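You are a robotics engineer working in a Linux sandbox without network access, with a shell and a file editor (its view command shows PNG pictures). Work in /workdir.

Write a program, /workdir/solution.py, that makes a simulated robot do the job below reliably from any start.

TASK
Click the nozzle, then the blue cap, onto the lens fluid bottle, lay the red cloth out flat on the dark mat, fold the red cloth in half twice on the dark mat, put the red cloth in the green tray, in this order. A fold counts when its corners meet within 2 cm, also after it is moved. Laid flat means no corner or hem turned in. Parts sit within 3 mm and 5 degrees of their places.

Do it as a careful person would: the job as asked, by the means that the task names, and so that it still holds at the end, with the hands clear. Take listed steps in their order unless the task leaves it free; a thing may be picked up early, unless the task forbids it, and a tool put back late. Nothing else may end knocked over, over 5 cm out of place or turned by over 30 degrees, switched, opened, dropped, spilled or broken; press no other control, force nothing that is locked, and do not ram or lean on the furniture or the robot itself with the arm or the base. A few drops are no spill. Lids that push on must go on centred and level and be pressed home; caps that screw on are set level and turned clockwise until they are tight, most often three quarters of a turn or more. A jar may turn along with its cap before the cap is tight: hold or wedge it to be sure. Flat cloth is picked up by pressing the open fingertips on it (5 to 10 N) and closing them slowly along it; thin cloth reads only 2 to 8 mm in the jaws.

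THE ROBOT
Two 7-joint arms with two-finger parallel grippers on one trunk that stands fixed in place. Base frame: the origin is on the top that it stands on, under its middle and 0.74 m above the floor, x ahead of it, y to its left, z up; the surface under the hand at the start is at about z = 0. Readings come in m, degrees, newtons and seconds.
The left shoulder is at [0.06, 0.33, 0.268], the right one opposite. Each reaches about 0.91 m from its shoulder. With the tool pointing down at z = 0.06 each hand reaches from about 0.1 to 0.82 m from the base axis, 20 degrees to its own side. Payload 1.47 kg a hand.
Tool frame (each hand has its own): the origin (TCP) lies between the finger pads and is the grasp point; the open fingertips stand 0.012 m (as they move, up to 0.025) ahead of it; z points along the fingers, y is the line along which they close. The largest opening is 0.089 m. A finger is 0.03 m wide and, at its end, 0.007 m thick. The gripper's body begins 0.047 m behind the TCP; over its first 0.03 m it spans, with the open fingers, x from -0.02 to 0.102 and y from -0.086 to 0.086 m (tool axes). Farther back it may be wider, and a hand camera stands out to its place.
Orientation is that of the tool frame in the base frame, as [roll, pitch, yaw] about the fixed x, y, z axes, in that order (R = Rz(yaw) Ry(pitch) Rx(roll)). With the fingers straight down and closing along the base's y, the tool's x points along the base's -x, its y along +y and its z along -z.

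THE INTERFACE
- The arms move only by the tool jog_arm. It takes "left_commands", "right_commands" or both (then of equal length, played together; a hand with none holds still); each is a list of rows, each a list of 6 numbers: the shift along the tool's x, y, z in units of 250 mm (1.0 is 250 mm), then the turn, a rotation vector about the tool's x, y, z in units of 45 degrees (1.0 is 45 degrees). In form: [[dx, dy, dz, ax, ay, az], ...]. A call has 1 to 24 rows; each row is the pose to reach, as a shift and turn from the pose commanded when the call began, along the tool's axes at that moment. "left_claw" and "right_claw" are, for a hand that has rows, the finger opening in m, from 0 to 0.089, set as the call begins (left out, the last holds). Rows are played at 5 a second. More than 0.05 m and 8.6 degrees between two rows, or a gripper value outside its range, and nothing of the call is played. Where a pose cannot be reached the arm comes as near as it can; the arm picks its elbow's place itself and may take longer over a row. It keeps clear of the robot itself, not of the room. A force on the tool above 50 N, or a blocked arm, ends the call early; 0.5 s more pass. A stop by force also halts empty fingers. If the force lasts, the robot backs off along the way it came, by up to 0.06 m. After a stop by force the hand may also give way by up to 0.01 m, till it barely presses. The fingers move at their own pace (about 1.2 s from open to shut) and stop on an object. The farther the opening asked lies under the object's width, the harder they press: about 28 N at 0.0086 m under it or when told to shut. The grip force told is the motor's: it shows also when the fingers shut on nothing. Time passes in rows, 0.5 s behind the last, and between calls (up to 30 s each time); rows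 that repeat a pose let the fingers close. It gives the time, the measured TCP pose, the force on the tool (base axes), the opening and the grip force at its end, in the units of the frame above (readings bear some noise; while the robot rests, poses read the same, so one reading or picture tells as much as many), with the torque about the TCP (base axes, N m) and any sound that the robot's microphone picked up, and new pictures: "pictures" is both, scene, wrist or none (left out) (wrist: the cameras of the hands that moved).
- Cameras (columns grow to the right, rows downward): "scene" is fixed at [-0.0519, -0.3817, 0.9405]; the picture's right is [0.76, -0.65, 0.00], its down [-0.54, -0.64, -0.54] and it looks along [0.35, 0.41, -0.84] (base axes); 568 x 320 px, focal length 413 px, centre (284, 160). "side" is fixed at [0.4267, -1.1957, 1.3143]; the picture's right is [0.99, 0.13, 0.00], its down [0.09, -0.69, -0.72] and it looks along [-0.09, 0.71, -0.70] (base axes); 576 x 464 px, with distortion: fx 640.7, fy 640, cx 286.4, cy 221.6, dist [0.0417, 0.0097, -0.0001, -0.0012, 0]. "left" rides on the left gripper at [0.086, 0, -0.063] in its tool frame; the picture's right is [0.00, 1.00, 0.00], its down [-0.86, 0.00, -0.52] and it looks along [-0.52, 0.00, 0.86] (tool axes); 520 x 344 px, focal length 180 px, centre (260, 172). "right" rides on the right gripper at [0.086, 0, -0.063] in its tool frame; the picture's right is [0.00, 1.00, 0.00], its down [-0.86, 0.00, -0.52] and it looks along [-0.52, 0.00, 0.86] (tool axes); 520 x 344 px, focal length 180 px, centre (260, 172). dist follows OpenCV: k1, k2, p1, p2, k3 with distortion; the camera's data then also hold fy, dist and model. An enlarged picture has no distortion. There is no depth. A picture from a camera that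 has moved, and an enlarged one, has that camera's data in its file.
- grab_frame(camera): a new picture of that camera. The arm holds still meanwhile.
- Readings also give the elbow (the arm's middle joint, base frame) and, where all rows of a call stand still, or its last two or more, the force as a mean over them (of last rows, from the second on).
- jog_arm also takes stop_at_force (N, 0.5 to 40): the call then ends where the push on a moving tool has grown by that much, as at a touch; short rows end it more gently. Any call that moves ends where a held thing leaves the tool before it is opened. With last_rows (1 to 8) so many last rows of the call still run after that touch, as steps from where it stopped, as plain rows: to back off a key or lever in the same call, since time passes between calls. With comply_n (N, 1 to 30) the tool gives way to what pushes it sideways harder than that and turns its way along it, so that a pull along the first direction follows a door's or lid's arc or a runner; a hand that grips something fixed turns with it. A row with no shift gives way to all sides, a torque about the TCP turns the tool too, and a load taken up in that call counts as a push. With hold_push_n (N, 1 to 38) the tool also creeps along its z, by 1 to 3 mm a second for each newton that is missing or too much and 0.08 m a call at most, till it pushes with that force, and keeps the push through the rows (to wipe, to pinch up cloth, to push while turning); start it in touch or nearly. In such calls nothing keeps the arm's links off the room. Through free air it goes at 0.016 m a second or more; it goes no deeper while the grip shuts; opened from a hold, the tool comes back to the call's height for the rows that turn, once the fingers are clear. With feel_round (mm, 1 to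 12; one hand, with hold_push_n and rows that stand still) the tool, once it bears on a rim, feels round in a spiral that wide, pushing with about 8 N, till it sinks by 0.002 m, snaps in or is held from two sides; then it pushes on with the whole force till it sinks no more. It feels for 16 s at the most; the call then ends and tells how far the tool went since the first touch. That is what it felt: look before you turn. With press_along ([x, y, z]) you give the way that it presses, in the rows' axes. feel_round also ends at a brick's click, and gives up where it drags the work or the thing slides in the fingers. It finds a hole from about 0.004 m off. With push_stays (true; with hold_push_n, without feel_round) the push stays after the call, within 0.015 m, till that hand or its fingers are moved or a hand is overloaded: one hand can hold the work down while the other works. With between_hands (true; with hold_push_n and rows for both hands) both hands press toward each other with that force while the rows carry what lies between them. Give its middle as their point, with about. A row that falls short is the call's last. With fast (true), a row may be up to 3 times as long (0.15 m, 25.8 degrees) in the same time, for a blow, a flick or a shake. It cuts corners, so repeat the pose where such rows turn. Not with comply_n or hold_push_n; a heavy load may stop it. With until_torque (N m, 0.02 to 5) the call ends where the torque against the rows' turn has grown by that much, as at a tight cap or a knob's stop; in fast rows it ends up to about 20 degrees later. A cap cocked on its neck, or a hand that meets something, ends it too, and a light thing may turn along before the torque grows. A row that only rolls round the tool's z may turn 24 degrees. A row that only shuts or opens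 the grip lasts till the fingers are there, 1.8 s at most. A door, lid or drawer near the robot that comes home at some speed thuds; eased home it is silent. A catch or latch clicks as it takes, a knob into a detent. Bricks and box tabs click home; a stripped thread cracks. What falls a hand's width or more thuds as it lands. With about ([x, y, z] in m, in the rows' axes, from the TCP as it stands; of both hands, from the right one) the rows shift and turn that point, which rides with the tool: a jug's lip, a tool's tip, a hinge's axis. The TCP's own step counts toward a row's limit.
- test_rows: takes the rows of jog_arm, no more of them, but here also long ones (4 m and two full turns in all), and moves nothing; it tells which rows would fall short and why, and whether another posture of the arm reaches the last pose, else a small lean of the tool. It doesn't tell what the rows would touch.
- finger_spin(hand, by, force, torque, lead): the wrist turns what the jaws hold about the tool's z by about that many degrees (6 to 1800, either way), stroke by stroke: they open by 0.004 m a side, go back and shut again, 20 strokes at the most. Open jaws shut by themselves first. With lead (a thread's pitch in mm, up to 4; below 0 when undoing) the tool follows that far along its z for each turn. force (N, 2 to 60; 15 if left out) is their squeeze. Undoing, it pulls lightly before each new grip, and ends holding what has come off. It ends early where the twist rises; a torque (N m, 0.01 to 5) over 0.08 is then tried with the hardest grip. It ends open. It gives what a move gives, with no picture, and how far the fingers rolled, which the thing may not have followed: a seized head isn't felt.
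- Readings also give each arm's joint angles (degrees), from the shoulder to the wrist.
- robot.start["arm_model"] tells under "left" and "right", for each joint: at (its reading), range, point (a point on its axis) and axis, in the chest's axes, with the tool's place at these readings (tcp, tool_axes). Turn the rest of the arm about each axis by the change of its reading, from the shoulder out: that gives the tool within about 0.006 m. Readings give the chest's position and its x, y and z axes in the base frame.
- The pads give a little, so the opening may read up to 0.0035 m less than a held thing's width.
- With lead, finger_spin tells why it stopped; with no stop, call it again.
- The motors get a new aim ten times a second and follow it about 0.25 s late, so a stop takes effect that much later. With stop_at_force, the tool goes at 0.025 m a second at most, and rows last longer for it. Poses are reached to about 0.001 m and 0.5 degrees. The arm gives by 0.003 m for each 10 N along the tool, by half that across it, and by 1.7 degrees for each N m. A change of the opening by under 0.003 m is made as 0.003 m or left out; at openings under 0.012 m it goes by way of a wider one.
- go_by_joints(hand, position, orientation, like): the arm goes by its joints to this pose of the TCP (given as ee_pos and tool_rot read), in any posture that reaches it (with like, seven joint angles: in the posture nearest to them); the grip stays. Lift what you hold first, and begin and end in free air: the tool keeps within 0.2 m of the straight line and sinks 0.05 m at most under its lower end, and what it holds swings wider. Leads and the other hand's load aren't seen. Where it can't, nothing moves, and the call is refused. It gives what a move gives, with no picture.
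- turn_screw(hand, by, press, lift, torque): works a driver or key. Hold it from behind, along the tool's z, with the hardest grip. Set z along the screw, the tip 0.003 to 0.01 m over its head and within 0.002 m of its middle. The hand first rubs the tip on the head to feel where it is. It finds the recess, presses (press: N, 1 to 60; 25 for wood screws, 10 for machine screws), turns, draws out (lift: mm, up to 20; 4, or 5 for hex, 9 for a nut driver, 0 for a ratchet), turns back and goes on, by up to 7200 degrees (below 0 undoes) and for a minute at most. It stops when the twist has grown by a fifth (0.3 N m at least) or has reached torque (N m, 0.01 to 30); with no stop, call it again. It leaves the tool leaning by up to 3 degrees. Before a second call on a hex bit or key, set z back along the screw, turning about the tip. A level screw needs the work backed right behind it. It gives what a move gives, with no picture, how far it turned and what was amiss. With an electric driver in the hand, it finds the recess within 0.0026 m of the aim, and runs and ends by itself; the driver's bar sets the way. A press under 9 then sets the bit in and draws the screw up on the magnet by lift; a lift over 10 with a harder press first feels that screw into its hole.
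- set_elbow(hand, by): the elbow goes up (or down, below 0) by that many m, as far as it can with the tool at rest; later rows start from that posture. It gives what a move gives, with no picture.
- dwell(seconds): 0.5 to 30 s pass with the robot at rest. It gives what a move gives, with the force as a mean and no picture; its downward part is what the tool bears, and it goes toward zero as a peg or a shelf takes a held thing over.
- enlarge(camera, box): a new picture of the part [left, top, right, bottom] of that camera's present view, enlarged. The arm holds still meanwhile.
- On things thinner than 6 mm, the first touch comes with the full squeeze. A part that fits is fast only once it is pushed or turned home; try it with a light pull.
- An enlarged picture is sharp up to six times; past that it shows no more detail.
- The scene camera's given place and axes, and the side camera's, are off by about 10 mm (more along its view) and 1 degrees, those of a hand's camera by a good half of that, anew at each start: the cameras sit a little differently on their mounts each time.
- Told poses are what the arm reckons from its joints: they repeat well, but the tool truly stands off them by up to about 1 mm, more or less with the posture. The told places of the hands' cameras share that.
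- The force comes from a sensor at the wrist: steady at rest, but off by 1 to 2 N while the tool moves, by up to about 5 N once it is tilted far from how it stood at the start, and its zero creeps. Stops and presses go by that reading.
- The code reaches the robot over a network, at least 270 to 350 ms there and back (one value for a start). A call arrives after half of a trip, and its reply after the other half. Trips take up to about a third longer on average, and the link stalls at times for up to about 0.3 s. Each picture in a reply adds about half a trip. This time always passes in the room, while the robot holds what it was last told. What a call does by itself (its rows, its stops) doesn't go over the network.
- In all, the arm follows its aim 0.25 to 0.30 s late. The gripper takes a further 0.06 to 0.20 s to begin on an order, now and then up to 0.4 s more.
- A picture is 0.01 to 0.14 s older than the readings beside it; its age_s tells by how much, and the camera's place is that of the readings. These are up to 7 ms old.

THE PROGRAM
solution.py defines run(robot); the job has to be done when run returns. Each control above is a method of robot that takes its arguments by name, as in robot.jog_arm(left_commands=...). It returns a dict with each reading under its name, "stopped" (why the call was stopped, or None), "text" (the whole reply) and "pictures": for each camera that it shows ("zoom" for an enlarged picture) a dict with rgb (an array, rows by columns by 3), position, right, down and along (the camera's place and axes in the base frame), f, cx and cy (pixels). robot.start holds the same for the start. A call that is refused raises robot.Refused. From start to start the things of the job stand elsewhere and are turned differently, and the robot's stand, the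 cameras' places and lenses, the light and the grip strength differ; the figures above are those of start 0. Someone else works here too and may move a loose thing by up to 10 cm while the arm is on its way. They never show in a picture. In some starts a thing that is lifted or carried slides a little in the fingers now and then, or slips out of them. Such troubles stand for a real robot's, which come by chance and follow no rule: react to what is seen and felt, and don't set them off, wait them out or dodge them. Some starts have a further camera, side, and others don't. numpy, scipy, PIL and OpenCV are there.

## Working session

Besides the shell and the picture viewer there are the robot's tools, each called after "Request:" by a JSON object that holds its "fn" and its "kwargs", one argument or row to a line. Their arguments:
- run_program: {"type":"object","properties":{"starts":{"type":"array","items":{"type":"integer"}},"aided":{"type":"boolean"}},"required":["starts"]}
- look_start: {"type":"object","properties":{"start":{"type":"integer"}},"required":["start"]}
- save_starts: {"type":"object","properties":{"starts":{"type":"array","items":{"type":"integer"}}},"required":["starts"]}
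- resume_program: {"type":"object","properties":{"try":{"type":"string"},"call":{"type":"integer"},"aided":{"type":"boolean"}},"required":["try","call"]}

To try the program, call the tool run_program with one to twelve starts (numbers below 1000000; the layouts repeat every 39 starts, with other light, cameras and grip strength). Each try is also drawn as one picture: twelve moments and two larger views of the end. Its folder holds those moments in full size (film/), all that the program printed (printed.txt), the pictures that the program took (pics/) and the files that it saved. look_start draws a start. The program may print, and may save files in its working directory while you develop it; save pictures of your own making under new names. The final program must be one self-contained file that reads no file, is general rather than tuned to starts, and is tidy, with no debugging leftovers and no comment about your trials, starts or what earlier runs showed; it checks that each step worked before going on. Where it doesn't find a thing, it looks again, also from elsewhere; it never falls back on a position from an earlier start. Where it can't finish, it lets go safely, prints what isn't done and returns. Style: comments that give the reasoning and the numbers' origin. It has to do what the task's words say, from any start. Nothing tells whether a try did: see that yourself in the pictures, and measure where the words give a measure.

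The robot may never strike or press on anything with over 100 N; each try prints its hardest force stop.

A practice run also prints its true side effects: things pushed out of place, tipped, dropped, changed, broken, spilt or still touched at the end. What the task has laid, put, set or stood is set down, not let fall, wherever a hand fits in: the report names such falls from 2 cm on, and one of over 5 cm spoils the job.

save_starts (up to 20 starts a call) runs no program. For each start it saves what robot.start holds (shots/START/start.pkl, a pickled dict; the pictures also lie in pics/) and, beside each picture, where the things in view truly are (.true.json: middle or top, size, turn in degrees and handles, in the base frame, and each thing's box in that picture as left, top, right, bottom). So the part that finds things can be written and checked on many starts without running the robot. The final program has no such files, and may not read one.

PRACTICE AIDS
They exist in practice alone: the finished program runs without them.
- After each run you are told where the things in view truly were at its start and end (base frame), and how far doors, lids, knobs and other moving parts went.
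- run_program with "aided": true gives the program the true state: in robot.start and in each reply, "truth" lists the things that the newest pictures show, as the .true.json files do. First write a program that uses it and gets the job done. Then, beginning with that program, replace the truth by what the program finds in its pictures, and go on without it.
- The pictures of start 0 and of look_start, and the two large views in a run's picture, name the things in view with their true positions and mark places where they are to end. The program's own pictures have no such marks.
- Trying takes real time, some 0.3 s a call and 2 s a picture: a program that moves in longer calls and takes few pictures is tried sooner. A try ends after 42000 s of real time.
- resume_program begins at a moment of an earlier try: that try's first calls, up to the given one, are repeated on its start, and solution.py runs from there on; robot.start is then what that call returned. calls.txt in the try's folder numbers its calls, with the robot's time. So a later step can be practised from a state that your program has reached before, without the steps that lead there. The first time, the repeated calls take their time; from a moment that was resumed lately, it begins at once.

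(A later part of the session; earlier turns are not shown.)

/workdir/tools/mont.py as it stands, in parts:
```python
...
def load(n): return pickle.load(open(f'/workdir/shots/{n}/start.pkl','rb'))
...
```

View /workdir/views/s.png

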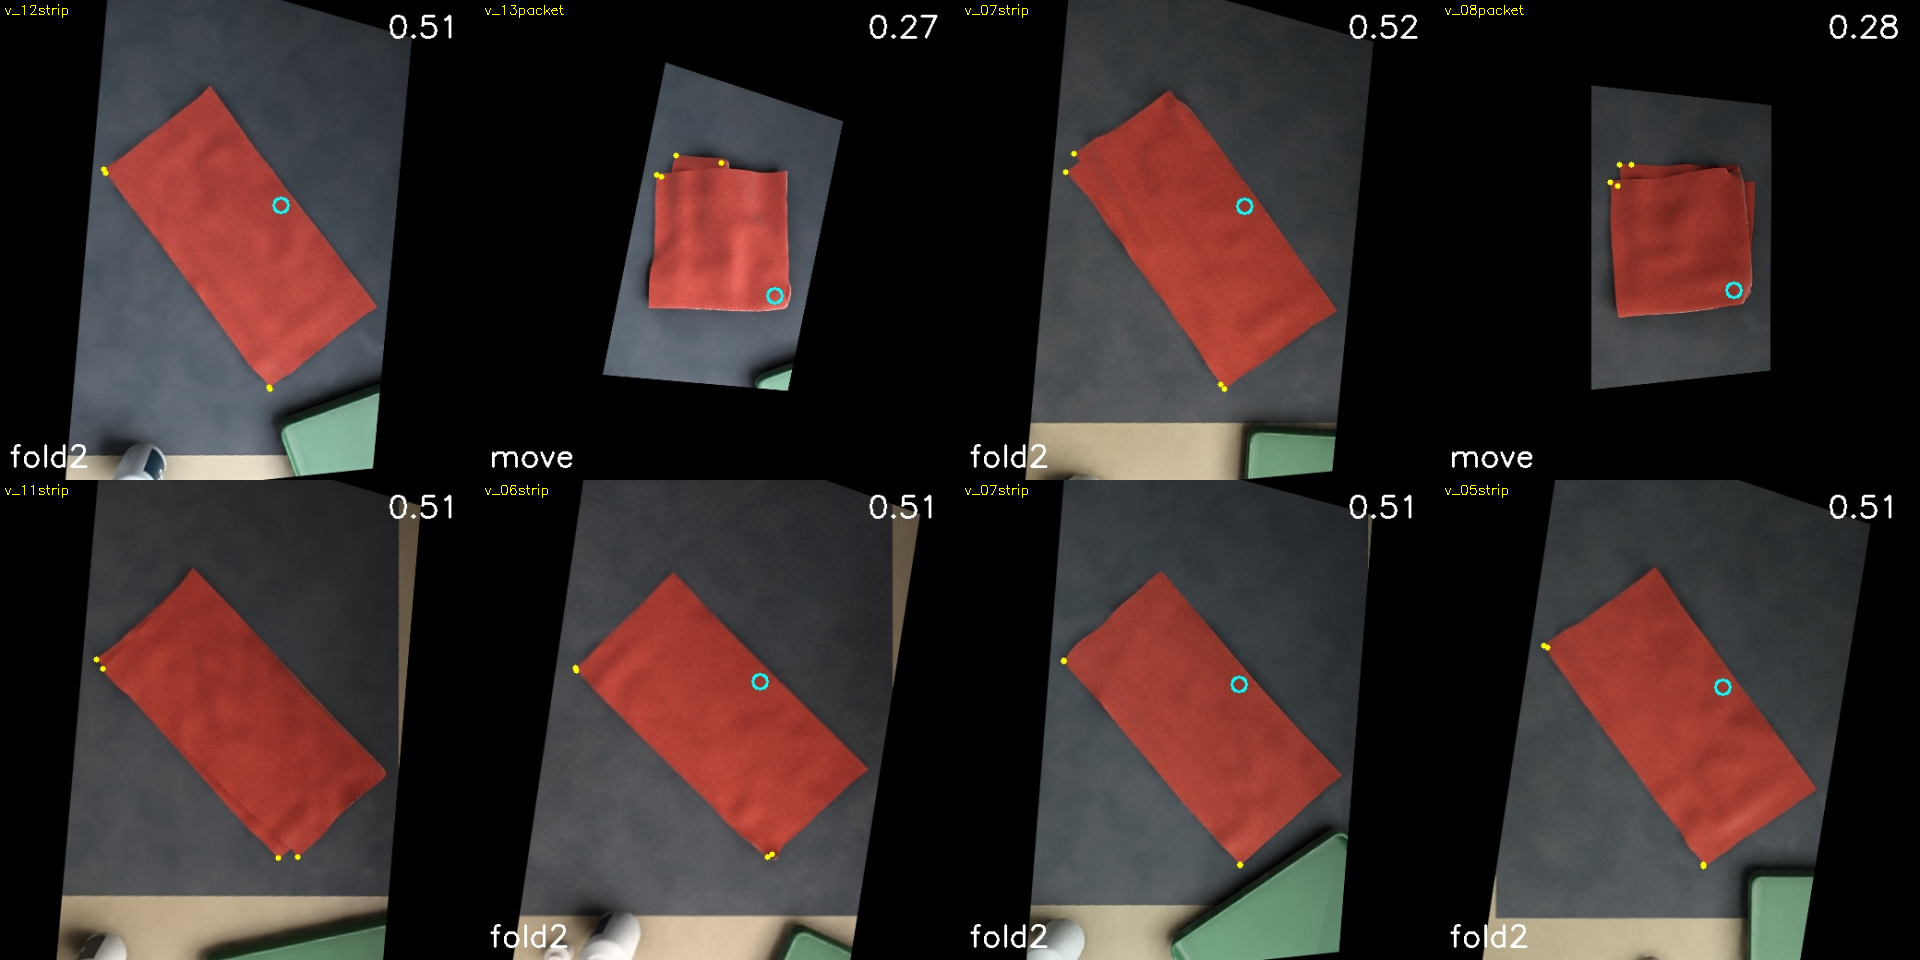

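```bash
cd /workdir && cat > tools/par.py <<'EOF'
import sys,glob,pickle,re,itertools,numpy as np
for f in sorted(sum((glob.glob('/workdir/runs/%s*/data.pkl'%r) for r in sys.argv[1].split(',')),[])):
    D=[d for d in pickle.load(open(f,'rb')) if d['tag']=='packet']
    if not D: continue
    t=open(f.replace('data.pkl','log.txt')).read(); c=float(re.search(r'course=(-?\d+)',t)[1]) if 'course=' in t else 0; l=re.search(r'ST free.*',t)[0]
    w,u=[np.array(x.split()[-4:],float) for x in l.split('|')[:2]]; a=np.radians(c); P=np.outer(w,[np.cos(a),np.sin(a)])+np.outer(u,[-np.sin(a),np.cos(a)])
    C=np.array(D[0]['truth']['own_corners'])[:,:2]*1000; C-=C.mean(0)
    o=min(itertools.permutations(range(4)),key=lambda o:np.abs(C[list(o)]-P).sum()); print(f[14:26],o,'FB',u[1]-u[2],u[0]-u[3])
EOF
python3 tools/par.py 078,080; for s in 9 10 18 24; do sed -n '/OFF before 2/,/PINCH/p' runs/080_start$s/log.txt | tail -8 | sed -E 's/ real[0-9]+//; s/J\[.*//; s/jog_arm t[0-9.]*//' | cut -c1-150; done
```

```text
078_start10/ (0, 3, 2, 1) FB 12.0 5.0
080_start10/ (0, 3, 2, 1) FB 3.0 9.0
080_start14/ (0, 3, 2, 1) FB 11.0 2.0
080_start18/ (0, 3, 2, 1) FB 1.0 3.0
080_start24/ (1, 0, 3, 2) FB 23.0 25.0
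080_start26/ (0, 3, 2, 1) FB 10.0 9.0
080_start7/d (1, 0, 3, 2) FB -5.0 -9.0
080_start8/d (0, 3, 2, 1) FB 10.0 2.0
080_start9/d (3, 2, 1, 0) FB 2.0 29.0
  #248  {'stop_at_force': 3} | l n9 [0.4506, 0.2031, 0.0253] F[0.0, 0.0, 1.3] w0.0432 g0.2 
  #249  {'hold_push_n': 7} | l n3 [0.4511, 0.2029, 0.0251] F[-1.8, 0.5, 7.0] w0.0435 g0.6 
  #250  {'hold_push_n': 7, 'left_claw': 0.0305} | l n2 [0.4507, 0.2029, 0.0264] F[-1.0, 0.2, 9.0] w0.0312 g1.9 
  #251  {'hold_push_n': 7, 'left_claw': 0.018} | l n2 [0.4493, 0.2032, 0.0265] F[0.3, 0.3, 8.1] w0.0175 g1.0 
  #252  {'hold_push_n': 7, 'left_claw': 0.0055} | l n2 [0.4489, 0.2028, 0.0261] F[-0.5, -0.7, 6.0] w0.0047 g1.2 
  #253  {'left_claw': 0.0} | l n1 [0.4483, 0.2037, 0.0263] F[-0.8, 0.2, 6.2] w0.002 g28.0 
  #254  {} | l n2 [0.4468, 0.204, 0.0434] F[-0.5, -0.2, 0.0] w0.002 g27.6 
PINCH [('left', 0.002, 27.6)]
  #148  {'stop_at_force': 3} | l n9 [0.4194, 0.2145, 0.0257] F[-0.6, -0.2, 1.3] w0.041 g0.0 
  #149  {'hold_push_n': 7} | l n3 [0.4204, 0.2142, 0.0253] F[-1.9, 0.7, 7.9] w0.0429 g0.7 
  #150  {'hold_push_n': 7, 'left_claw': 0.0305} | l n2 [0.4197, 0.2159, 0.0264] F[-0.3, 0.2, 7.3] w0.03 g0.8 
  #151  {'hold_push_n': 7, 'left_claw': 0.018} | l n2 [0.419, 0.2153, 0.0268] F[0.2, -0.5, 6.0] w0.0179 g1.0 
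  #152  {'hold_push_n': 7, 'left_claw': 0.0055} | l n2 [0.4185, 0.2159, 0.0265] F[-0.3, 0.8, 7.0] w0.0061 g1.5 
  #153  {'left_claw': 0.0} | l n1 [0.4187, 0.2154, 0.0263] F[-0.3, 0.0, 6.3] w0.0019 g27.6 
  #154  {} | l n2 [0.4172, 0.2159, 0.043] F[-0.6, 0.4, 0.1] w0.0019 g27.3 
PINCH [('left', 0.0019, 27.3)]
  #113  {'stop_at_force': 3} | l n9 [0.4463, 0.1824, 0.0265] F[0.4, 0.0, 2.3] w0.0336 g0.8 
  #114  {'hold_push_n': 7} | l n3 [0.4464, 0.1821, 0.0253] F[0.1, 0.0, 6.5] w0.0427 g0.1 
  #115  {'hold_push_n': 7, 'left_claw': 0.0305} | l n2 [0.4461, 0.1821, 0.0267] F[0.0, 0.8, 9.6] w0.0288 g1.4 
  #116  {'hold_push_n': 7, 'left_claw': 0.018} | l n2 [0.4457, 0.1812, 0.0267] F[0.1, -0.3, 5.9] w0.0163 g1.0 
  #117  {'hold_push_n': 7, 'left_claw': 0.0055} | l n2 [0.4452, 0.1823, 0.0265] F[0.4, 0.4, 5.8] w0.0041 g9.7 
  #118  {'left_claw': 0.0} | l n1 [0.4453, 0.1823, 0.0265] F[0.3, 0.2, 5.9] w0.0041 g9.8 
  #119  {} | l n2 [0.4439, 0.1827, 0.0437] F[-0.2, 0.0, 0.0] w0.0041 g10.1 
PINCH [('left', 0.0041, 10.1)]
  #168  {'stop_at_force': 3} | l n10 [0.4405, 0.2206, 0.0257] F[0.0, 0.3, 1.2] w0.0431 g0.5 
  #169  {'hold_push_n': 7} | l n3 [0.4409, 0.2205, 0.0256] F[-1.3, 0.0, 7.0] w0.0437 g1.1 
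  #170  {'hold_push_n': 7, 'left_claw': 0.0305} | l n2 [0.4397, 0.2213, 0.0267] F[-0.1, 1.4, 9.6] w0.0295 g2.0 
  #171  {'hold_push_n': 7, 'left_claw': 0.018} | l n2 [0.4387, 0.2214, 0.027] F[0.0, 0.4, 7.0] w0.0167 g1.1 
  #172  {'hold_push_n': 7, 'left_claw': 0.0055} | l n2 [0.4391, 0.221, 0.0266] F[-0.7, 0.6, 6.9] w0.0031 g5.6 
  #173  {'left_claw': 0.0} | l n1 [0.4391, 0.221, 0.0266] F[-0.5, 0.7, 6.4] w0.0031 g5.5 
  #174  {} | l n3 [0.437, 0.2205, 0.0437] F[0.1, 0.6, 0.0] w0.0031 g4.9 
PINCH [('left', 0.0031, 4.9)]
```

```bash
cd /workdir && cat tools/f1b.py | cut -c1-330; python3 tools/f1b.py 075,080 2>&1 | cut -c1-200
```

```text
import sys,re; sys.argv=['x']; exec(open('/workdir/tools/dry.py').read().split("if __name__")[0])
R=[]
for f in sorted(sum((glob.glob('/workdir/runs/%s*/data.pkl'%r) for r in '044,045,046,047,048,049,051,059,061'.split(',')),[])):
  st=int(f.split('start')[1].split('/')[0]); b=Dry(st); D={d['n']:d for d in pickle.load(open(f,'rb')) if 'mid' in d}
  L=open(f.replace('data.pkl','log.txt')).read().split('\n')
  for i,l in enumerate(L):
    if not l.startswith('FOLD1'): continue
    n=int([x for x in L[:i] if x.startswith('LOOK')][-1].split()[1]); d=D[n]
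    bef=[x for x in L[i:i+3] if x.startswith('OFF before')]; hung=[x for x in L[i:i+45] if x.startswith('OFF hung 1')]
    if not bef or not hung: continue
    e0,u0=[np.array(eval(a))/1000 for a in re.findall(r'\[([^\]]*)\]',bef[0])]; z=eval(re.findall(r'\[([^\]]*)\]',hung[0])[2])
    br=float(l.split(']')[1].split()[0]); u=heading(br); e=-left_of(u)
    sh=find_cloth(Picture(d['pic'],d['mount']),b.room.mat,d['mid'],0.26); C=np.array(d['truth']['own_corners'])[:,:2]; m=C.mean(0)
    C=C[sorted(range(4),key=lambda k:((C[k]-m)@u<0,(C[k]-m)@e<0))]
    out=sh.line[np.argmax(sh.line@(sh.corners-sh.middle).T,axis=0)]; O=np.array([min(out,key=lambda o:dist(o,c)) for c in C])
    for h in (0,2):
        mid=(e0[h]+e0[h+1])/2; err=((O[h]+O[h+1]-C[h]-C[h+1])/2)@e; ln=dist(C[h],C[h+1]); inn=u*(1 if h else -1)*0.012
        a,c=O[h]+inn,O[h+1]+inn; light=np.log(sh.plan.sample(np.linspace(a,c,100)[None,4:-4])[0,:,0]+5); light=ndimage.gaussian_filter1d(light,1); light-=ndimage.gaussian_filter1d(light,8); rf,rb=(light[:46]**2).sum(),(light[46:]**2).sum()
        shift=max(.297-ln,0)/2*(rf-rb)/(rf+rb+0.002)
        R.append((z[h]-z[h+1],f[14:17],st,n,h,round(mid*1000,1),round(err*1000,1),round(ln*1000),round(shift*1000,1)))
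A=np.array([[r[0],r[5],r[6],r[7],r[8]] for r in R]); print(len(R),'mid',A[:,1].mean(),A[:,1].std(),'err of outermost',A[:,2].mean(),A[:,2].std())
for r in sorted(R):
    if abs(r[0])>9 or abs(r[5]+r[8])>7: print(*r)
ok=abs(A[:,0])<12; print(np.linalg.lstsq(np.c_[A[ok][:,[1,4]],np.ones(ok.sum())],A[ok,0],rcond=None)[0])
204 mid 0.7990196078431373 3.2276834131156367 err of outermost -0.5926470588235294 1.60443467929935
-38 047 7 8 0 14.0 0.5 276 4.5
-36 061 4 15 0 8.5 -2.9 283 -0.7
-34 049 1 8 2 10.0 1.1 290 2.1
-34 061 28 7 0 0.5 -1.9 286 3.5
-23 051 26 8 0 7.0 -0.8 293 0.5
-20 049 18 7 0 7.5 -1.5 286 -3.3
-10 059 20 15 0 8.0 -9.1 285 0.2
-5 059 8 5 2 6.5 -0.9 291 0.8
0 049 10 4 0 3.0 -0.2 284 5.1
2 045 4 12 2 0.0 1.4 281 7.7
3 045 11 8 0 -3.5 -2.5 281 -4.5
3 048 1 6 0 -3.0 -0.9 286 -4.3
4 047 23 11 2 -3.5 -0.3 279 -5.7
10 048 17 26 2 -7.5 3.7 283 -1.4
10 049 26 10 0 -6.0 -1.8 276 -1.2
12 049 6 7 0 -5.5 6.1 278 -4.5
13 048 17 16 0 -8.0 5.3 278 5.8
15 048 2 5 2 -8.5 -0.7 282 -2.4
17 061 21 7 2 -6.0 0.7 290 -1.8
18 048 6 19 2 0.5 1.8 283 -2.7
19 049 2 6 2 -4.5 -0.9 287 -3.6
[-0.6513  0.0571  0.2969]
```

```bash
cd /workdir && wc -l dev/*.py && cat build.sh && cat dev/main.py && cat dev/fold.py
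```

```text
    37 dev/aid.py
    13 dev/aid2.py
    33 dev/aid3.py
   347 dev/assemble.py
   344 dev/assemble_v4.py
   147 dev/bench.py
   126 dev/bench_v4.py
   231 dev/cloth.py
   176 dev/cloth_v2.py
   184 dev/cloth_v3.py
   179 dev/cloth_v4.py
   208 dev/cloth_v5.py
   213 dev/cloth_v6.py
   207 dev/cloth_v7.py
   218 dev/cloth_v8.py
   229 dev/cloth_v9.py
   187 dev/clothsee.py
   152 dev/clothsee_v1.py
   150 dev/clothsee_v2.py
   173 dev/clothsee_v3.py
    40 dev/devtools.py
    23 dev/e1.py
    24 dev/e2.py
    24 dev/e3.py
    18 dev/e4.py
   457 dev/flatten.py
   457 dev/flatten_v10.py
   284 dev/flatten_v2.py
   302 dev/flatten_v4.py
   319 dev/flatten_v5.py
   363 dev/flatten_v6.py
   370 dev/flatten_v7.py
   388 dev/flatten_v8.py
   412 dev/flatten_v9.py
   270 dev/fold.py
    86 dev/fold2x.py
   281 dev/fold_v10.py
   281 dev/fold_v11.py
   273 dev/fold_v12.py
   264 dev/fold_v13.py
   291 dev/fold_v14.py
   173 dev/fold_v2.py
   193 dev/fold_v3.py
   247 dev/fold_v4.py
   256 dev/fold_v5.py
   251 dev/fold_v6.py
   247 dev/fold_v7.py
   265 dev/fold_v8.py
   248 dev/fold_v9.py
   102 dev/hooks.py
    92 dev/lib0.py
    74 dev/main.py
    60 dev/main_v1.py
    64 dev/main_v2.py
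    65 dev/main_v3.py
    64 dev/main_v4.py
   233 dev/motion.py
   215 dev/motion_v4.py
   410 dev/old_cloth.py
    34 dev/r10.py
    17 dev/r11.py
    46 dev/r12.py
     9 dev/r13.py
    26 dev/r14.py
    57 dev/r15.py
    48 dev/r16.py
    34 dev/r17.py
    37 dev/r18.py
    42 dev/r19.py
    52 dev/r20.py
    78 dev/r21.py
     2 dev/r22.py
    40 dev/r23.py
    28 dev/r24.py
    44 dev/r25.py
    45 dev/r26.py
    25 dev/r27.py
    27 dev/r28.py
    26 dev/r29.py
    20 dev/r30.py
    34 dev/r31.py
    41 dev/r32.py
    56 dev/r33.py
     1 dev/r34.py
    40 dev/r35.py
     1 dev/r36.py
     8 dev/r37.py
    24 dev/r38.py
     3 dev/r6.py
     9 dev/r7.py
    27 dev/r8.py
    43 dev/r9.py
    21 dev/res.py
    20 dev/res2.py
    78 dev/space.py
    75 dev/space_v4.py
   137 dev/things.py
   226 dev/vision.py
    37 dev/x1.py
    18 dev/x2.py
    34 dev/x3.py
    56 dev/x4.py
   133 dev/x5.py
   110 dev/x6.py
    69 dev/x7.py
    34 dev/xbase.py
 14112 total
#!/bin/sh
# ./build.sh rNN  -> dev build;  ./build.sh clean -> final build
cd /workdir; f=""; for p in motion vision space clothsee things bench assemble cloth flatten fold main; do f="$f dev/$p.py"; done
if [ "$1" = clean ]; then cat $f | grep -v '#DEV' | sed -e 's/view(tag=[^)]*)/view()/' -e 's/def view(self, tag="")/def view(self)/' > solution.py; python3 tools/names.py solution.py all
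else for p in devtools aid3 hooks "$@"; do f="$f dev/$p.py"; done; cat $f > solution.py; python3 tools/names.py solution.py; fi
python3 -m py_compile solution.py


def cloth_into_tray(bench, done):
    """Lay the cloth flat, fold it and stow it. A fold that comes out askew is opened and made anew."""
    flattener, folder = Flattener(bench), Folder(bench)
    for _ in range(10):
        del done[2:]
        shape = flattener.lay_flat(folder.loose)
        done.append(STEPS[2])
        result(folder, shape, "flat")  #DEV
        try:
            shape, front = folder.fold_twice(shape)
            result(folder, shape, "packet")  #DEV
            for count in range(RELAYS):
                if shape.is_packet() and not FORCE: break
                moved = folder.move_packet(shape, front, "left", folder.places_on_mat())
                front = front if moved is None else moved
                shape = folder.view_packet(front)
                result(folder, shape, "packet")  #DEV
            if not shape.is_packet() and not FORCE:
                raise Setback("the second fold is askew")
            done.append(STEPS[3])
            bench.find_tray()
            V.now["carry"] = "drag"  #DEV
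            shape, front = folder.stow(shape, front)
            V.now["carry"] = "hang"  #DEV
            shape, front = folder.stow(shape, front)  #DEV
            if FORCE: return  #DEV
            if not shape.is_packet() or bench.room.tray.outside(shape.line).max() > 0.005:
                raise Setback("the packet has slipped on its way to the tray")
            if again(bench): raise Setback("again")  #DEV
            return done.append(STEPS[4])
        except Setback as setback:
            print("Trying again:", setback)
    raise Failed("the cloth's corners would not meet")


def clear_hands(bench):
    """Set down whatever a hand still holds, and take both hands up and aside."""
    for hand in HANDS:
        try:
            if 0.0006 < bench.opening(hand) < 0.03:
                bench.touch(hand, bench.aim[hand])
                bench.stay([hand], 2, claw=0.045)
            bench.rise([hand], max(CLEAR, bench.aim[hand].z))
        except bench.robot.Refused as refusal:
            print(f"The {hand} hand can't rise: {refusal}")
    for hand in HANDS:
        bench.park(hand)


STEPS = ("click the nozzle onto the bottle", "click the blue cap on", "lay the cloth out flat",
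         "fold the cloth twice", "put the cloth in the tray")


def run(robot):
    robot = Spy(robot)  #DEV
    bench, done = Bench(robot), []
    try:
        bench.survey()
        assembler = Assembler(bench)
        for part, step in zip((NOZZLE, CAP), STEPS):
            if skip_assembly(bench): done.append(step); continue  #DEV
            assembler.fit(part)
            check(assembler, "DONE")  #DEV
            done.append(step)
        # The search for the cloth begins on the right hand's side of the table.
        bench.room.things["cloth"] = bench.room.mat.middle + (-0.1, -0.45)
        cloth_into_tray(bench, done)
    except (Failed, robot.Refused) as problem:
        print(f"Stopped: {problem}. Not done: {'; '.join(STEPS[len(done):])}.")
    except Exception: LOG("EXC", traceback.format_exc()); print("BUG")  #DEV
    clear_hands(bench)
    finish(bench)  #DEV

# Where a packet is laid: its middle, the azimuth toward its held corner, the hand's last tilt and the floor's height.
Place = collections.namedtuple("Place", "middle course tilt floor")


class Folder(ClothWork):
    """Folds the flat cloth twice and takes it to the tray.

    Each fold pinches the middle line at both ends and lifts it: the halves then hang face to face,
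    corner on corner, and are drawn down onto the mat together.
    """

    def __init__(self, bench):
        super().__init__(bench)
        self.loose = []     # where the cloth's own corners lie while it is folded

    @staticmethod
    def fold_path(grips, ridge, end, layers, tilt):
        """Two-hand poses that lift a pinched ridge, turn it to an azimuth and lay it down at `end`.

        Where the layers bend out of the jaws, the upper ones take the shorter way and so stick out
        behind. The fingers are therefore tilted back, which lessens that bend: for four layers all
        the way, for two only at the end.
        """
        way, turn, middle = heading(ridge - 90), wrap(ridge - bearing(grips)), midpoint(grips)
        hang = [swung(grips, middle + (end - way * 0.235 - middle) * t, 0.178, turn * t) for t in np.linspace(0, 1, 5)]
        # The cloth lies 3 mm thick a layer at its bend, and fingers that have bitten deeper need room too.
        low = 0.003 * layers + (FINGERTIP - grips["right"].z) * np.cos(np.radians(tilt))
        # The ridge's distance before its last place, and its height; the halves hang 0.148 m under it.
        steps = ((0.235, 0.165), (0.225, 0.132), (0.16, 0.112), (0.065, low + 0.026), (0.022, low + 0.002))
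        lay = [swung(grips, end - way * before, height, turn, tilt * (layers > 2 or before < 0.1)) for before, height in steps]
        # Going on a little with the jaws ajar, the rear finger brushes the ridge down.
        return hang, lay, {hand: pose.but(xy=pose.xy + way * 0.037, z=pose.z + 0.004) for hand, pose in lay[-1].items()}

    def lay_fold(self, grips, ridge, end, layers, tilt):
        bench, way = self.bench, heading(ridge - 90)
        hang, lay, brush = self.fold_path(grips, ridge, end, layers, tilt)
        self.carry(hang + lay[:1], speed=0.1, turn=28, rest=3)
        offsets(self, "hung", way)  #DEV
        self.carry(lay[1:], speed=0.12, turn=30, rest=1)
        offsets(self, "laid", way)  #DEV
        bench.stay(HANDS, 2, claw=0.022)
        bench.move(by_hand([brush, carried(brush, midpoint(brush), 0.09)]), speed=0.08)
        bench.move(above(carried(hang[-1], midpoint(brush) - way * 0.04, CLEAR)))
        offsets(self, "released", way)  #DEV
        self.room.things["cloth"] = end - way * SIDE / 4
        return way

    def strip_places(self):
        """Ridge azimuths and places for the first fold that keep the strip on the mat and free, best first."""
        mat, places = self.room.mat, []
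        # The strip is left aslant, so that for the second fold the hands stand side by side.
        for ridge in (105, 115, 125, 133):
            for middle in mat.middle + np.mgrid[-0.04:0.09:0.02, -0.09:0.08:0.02].reshape(2, -1).T:
                strip = Rectangle(middle, ridge, (SIDE, SIDE / 2))
                rim = np.linspace(strip.corners(), np.roll(strip.corners(), 1, axis=0), 6)
                if mat.outside(rim).max() < -0.015 and self.room.tray.outside(rim).min() > 0.025 \
                        and strip.outside(self.room.things["bottle"]) > 0.06:
                    places.append((dist(middle, (0.41, 0.14)) + abs(ridge - 125) / 300, ridge, middle))
        return [(ridge, middle + heading(ridge - 90) * SIDE / 4) for _, ridge, middle in sorted(places, key=lambda p: p[0])]

    def plan_strip(self, shape, tilt):
        """Grips, ridge azimuth and place for the first fold, or None."""
        grips = []
        for side in range(4):
            start, end = shape.middle_line(side)
            across = unit(end - start)
            ends = (end - across * 0.015, start + across * 0.015)
            for flips in ((0, 180), (180, 180), (0, 0), (180, 0)):
                poses = {hand: astride(hand, xy, azimuth(across) + flip) for hand, xy, flip in zip(HANDS, ends, flips)}
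                if abs(wrap(azimuth(across) - 115)) < 70 and self.grip_room(poses) > 0.002:
                    grips.append(poses)
        for ridge, end in self.strip_places():
            for poses in sorted(grips, key=lambda poses: abs(wrap(bearing(poses) - ridge))):
                hang, lay, brush = self.fold_path(poses, ridge, end, 2, tilt)
                if all(self.path_room([step]) > 0.001 for step in (brush, lay[0], lay[2], hang[0])):
                    return poses, ridge, end
        return None

    def fold_once(self, shape):
        """Fold the flat cloth to a strip; returns the direction of its closed edge, or None."""
        for tilt in (35, 20, 0):
            plan = self.plan_strip(shape, tilt)
            if plan is not None:
                break
        else:
            return None
        poses, ridge, end = plan
        LOG("FOLD1", ridge, end, round(bearing(poses)), "tilt", tilt); sort_corners(self, shape, poses)  #DEV
        mark(self, [p.xy for p in poses.values()], "fold1")  #DEV
        if not self.take_ridge(poses):
            return None
        self.room.ridge = float(np.clip(min(map(self.bench.opening, HANDS)), 0.0018, 0.0024))
        self.carry([carried(poses, midpoint(poses), 0.10)], speed=0.1, rest=1)
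        return self.lay_fold(carried(poses, midpoint(poses), FINGERTIP, wider=0.003), ridge, end, 2, tilt)

    def take_ridge(self, poses):
        """Pinch until each of these hands holds a ridge.

        From 6 mm on, a piece of cloth is wedged flat across the jaws. The hands try again on the very
        spot, where the cloth has a crease by then; a new look would only add another beside it.
        """
        bench, push = self.bench, 7
        self.hover(poses)
        for _ in range(4):
            self.set_on(poses, RIDGE)
            bench.stay(poses, 3, hold_push_n=push)
            self.draw_in(poses, push)
            if len(self.shut(poses)) < len(poses):
                push = min(push + 4, 15)
            elif max(map(bench.opening, poses)) < 0.006:
                return True
            self.let_out(poses, opening=RIDGE + 0.004)
        self.withdraw(poses)
        return False

    def packet_path(self, grip, place):
        """Poses that lift the cloth by its middle, take it to a place and lay it down there, that point ahead."""
        (hand,), way, middle = grip, heading(place.course), midpoint(upright(grip))
        turn, end = wrap(place.course + 90 - bearing(grip)), place.middle + way * 0.088
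        # The ridge slopes as it rises; at 48 degrees the corners hang straight under the fingers. The
        # right hand stays short of that, where its wrist would be straight and the arm would swing about.
        slope = 50 if hand == "left" else 40
        hang = [swung(grip, middle, height, slope=slope * share) for height, share in ((0.026, 0.45), (0.045, 0.9))] \
            + [swung(grip, middle + (end - way * 0.28 - middle) * t, 0.222, turn * t, slope=slope) for t in (0, 0.5, 1)]
        # The distance before the last place, the height (the corners hang 0.19 m under the fingers), and
        # how far the hand has come round to lay the ridge level.
        steps = ((0.268, 0.185, 0), (0.198, 0.16, 0), (0.068, 0.055, 0.5), (0, 0.014, 1))
        lay = [swung(grip, end - way * before, place.floor + height, turn - 45 * share, place.tilt * share, slope * (1 - share))
               for before, height, share in steps]
        if place.floor and V.now.get("carry") == "drag":  #DEV
            mid = end - way * 0.16  #DEV
            hang = [swung(grip, middle + (mid - middle) * t, h, turn * t - 45 * s, 0, slope * (1 - s)) for t, h, s in ((0.05, 0.055, 0.5), (0.2, 0.135, 0.1), (0.6, 0.135, 0.1), (1, 0.135, 0.1))]; lay = lay[2:]  #DEV
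        brush = lay[-1][hand].but(xy=lay[-1][hand].xy + heading(place.course - 45) * 0.022, z=lay[-1][hand].z + 0.002)
        return [[{hand: self.room.off_wall(hand, step[hand])} for step in part] for part in (hang, lay, [{hand: brush}])]

    def places_on_mat(self):
        """Places for the packet on the mat, best first: near the tray and heading for it."""
        mat, tray, options = self.room.mat, self.room.tray, []
        for course in range(-45, 1, 15):
            for middle in mat.middle + np.mgrid[-0.06:0.13:0.03, -0.12:0.1:0.03].reshape(2, -1).T:
                corners = Rectangle(middle, course + 45, (SIDE / 2, SIDE / 2)).corners()
                if mat.outside(corners).max() < -0.015 and tray.outside(corners).min() > 0.05:
                    cost = abs(wrap(azimuth(tray.middle - middle) - course)) + 100 * dist(middle, tray.middle)
                    options += [(cost - tilt, Place(middle, course, tilt, 0.0)) for tilt in (35, 20)]
        return [place for _, place in sorted(options, key=lambda option: option[0])]

    def places_in_tray(self):
        """Places for the packet in the tray, best first: square with it, a little back to leave the fingers room."""
        tray, options = self.room.tray, []
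        for course, tilt in itertools.product(range(-90, 1, 5), (35, 20, 5)):
            middle = tray.middle - heading(course) * 0.004 - heading(course - 45) * 0.012
            options.append((abs(wrap(course + 45 - tray.yaw, 90)) - tilt / 2, Place(middle, course, tilt, 0.004)))
        return [place for _, place in sorted(options, key=lambda option: option[0])]

    def plan_packet(self, grips, places):
        """The first of these places that one of these grips has room for, and that grip; else the pair with most room."""
        options = []
        for place, grip in itertools.product(places, grips):
            hang, lay, brush = self.packet_path(grip, place)
            # The hanging cloth reaches 0.11 m to either side of the fingers; it must pass the bottle and the arm's post.
            run = np.linspace(place.middle - heading(place.course) * 0.2, place.middle - heading(place.course) * 0.06, 6)
            room = min(np.linalg.norm(run - self.room.things["bottle"], axis=1).min() - 0.125, arm_radius("left", run[0]) - 0.21)
            if room > -0.02:
                room = min(room, self.grip_room(grip), *(self.room.margin({**self.bench.parking, **step}) for step in hang + lay + brush))
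            options.append((room, grip, place))
            if room > (-0.003 if place.floor else 0.002):
                break
        room, grip, place = max(options, key=lambda option: option[0])
        LOG("PACKET room %.3f" % room, place, "yaw", [round(p.yaw) for p in grip.values()], "tray %.0f" % wrap(place.course + 45 - self.room.tray.yaw, 90))  #DEV
        if room < -0.008:
            raise Setback("the hand has no room to lay the packet down")
        return grip, place

    def lay_packet(self, grip, place):
        """Hang the cloth from the hand that holds its middle and lay it down; returns the direction of the second fold."""
        bench = self.bench
        hang, lay, (brush,) = self.packet_path(grip, place)
        self.carry(hang, speed=0.1, turn=25, rest=3)
        lag(self, grip, "hung", place.course + 90)  #DEV
        self.carry(lay, speed=0.12, turn=30, rest=1)
        bench.stay(grip, 2, claw=0.022)
        bench.move(by_hand([brush, carried(brush, midpoint(brush), 0.09)]), speed=0.08)
        bench.move(above(carried(upright(brush), place.middle, CLEAR)))
        lag(self, grip, "free", place.course + 90)  #DEV
        self.room.things["cloth"] = place.middle
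        return heading(place.course - 45)

    def fold_again(self, shape, closed):
        """Fold the strip to a packet; returns the direction of the new fold, or None if the grip was poor.

        Only the middle of the strip's closed edge is held, which is the middle of the whole cloth. All four
        corners are equally far from it, so they hang together, and both layers sag alike.
        """
        hem, edge = shape.middle_line(self.closed_side(shape, closed))
        across = unit(edge - hem)
        grip, place = self.plan_packet([{"left": astride("left", edge - across * 0.015, azimuth(across))}], self.places_on_mat())
        mark(self, [p.xy for p in grip.values()], "fold2"); sort_corners(self, shape, grip)  #DEV
        return self.lay_packet(grip, place) if self.take_ridge(grip) else None

    def move_packet(self, shape, front, hand, places):
        """Take a packet up by the corner at which it was held and lay it down anew; returns its new front, or None."""
        corner = max(shape.corners, key=lambda corner: corner @ (front + left_of(front)))
        front = unit(np.diff(shape.lane(self.closed_side(shape, front), 0.5), axis=0)[0])
        start = corner - left_of(front) * 0.017 - front * 0.05
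        xy = start + front * (shape.span(start, start + front)[1] - 0.017)
        grips = [{hand: self.room.off_wall(hand, astride(hand, xy, azimuth(front) + turn))} for turn in (90, -90)]
        grip, place = self.plan_packet(grips, places)
        mark(self, [xy], "move")  #DEV
        return self.lay_packet(grip, place) if self.scoop(hand, tipped(grip[hand], -front * 10, 0), front) else None

    def scoop(self, hand, shut, front):
        """Take all layers at a closed edge. One finger stands off the cloth and scoops the edge up against the other."""
        bench, opening = self.bench, 0.03
        pose = shut.but(xy=shut.xy + front * (opening - 0.0055) / 2)
        self.hover({hand: pose})
        self.set_on({hand: pose}, opening, 0.018)
        bench.stay([hand], 2, hold_push_n=4)
        for share in (0.5, 1.0):
            bench.move({hand: pose.toward(shut, share).but(z=bench.aim[hand].z)},
                       rest=1, hold_push_n=4, claw=opening - share * (opening - 0.0055))
        held = self.shut([hand])
        if not held:
            self.unpinch([hand])
        return bool(held)

    def view_strip(self, closed):
        shape = self.view(tag="strip")
        self.loose = list(np.roll(shape.corners, -self.closed_side(shape, closed), axis=0)[2:])
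        return shape

    def view_packet(self, front):
        shape = self.view(tag="packet")
        # The hems that the right hand held lie on the packet's right side, as it faces forward.
        self.loose = [min(shape.corners, key=lambda corner: corner @ (front + left_of(front)))]
        return shape

    def fold_twice(self, shape):
        """Fold the flat cloth to a packet; returns its shape and the direction of its closed edge."""
        self.loose = []
        closed = self.fold_once(shape)
        if closed is None:
            raise Setback("the first fold could not be picked up")
        for count in range(3):
            shape = self.view_strip(closed)
            result(self, shape, "strip" if count == 0 else "again")  #DEV
            if not shape.is_strip(0.004 if count else 0.0):
                raise Setback("the first fold is askew")
            try:
                front = self.fold_again(shape, closed)
            except Setback as setback:
                print("Trying again:", setback)
                continue
            if front is not None:
                return self.view_packet(front), front
        raise Setback("the strip could not be picked up")

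    @staticmethod
    def closed_side(shape, front):
        return max(range(4), key=lambda side: unit(np.diff(shape.lane(side, 0.5), axis=0)[0]) @ front)

    def stow(self, shape, front):
        """Put the packet in the tray; returns its shape there and its front."""
        for _ in range(3):
            moved = self.move_packet(shape, front, "right", self.places_in_tray())
            shape = self.view_packet(front if moved is None else moved)
            if moved is not None:
                result(self, shape, "tray")  #DEV
                return shape, moved
        raise Setback("the packet could not be picked up")
```

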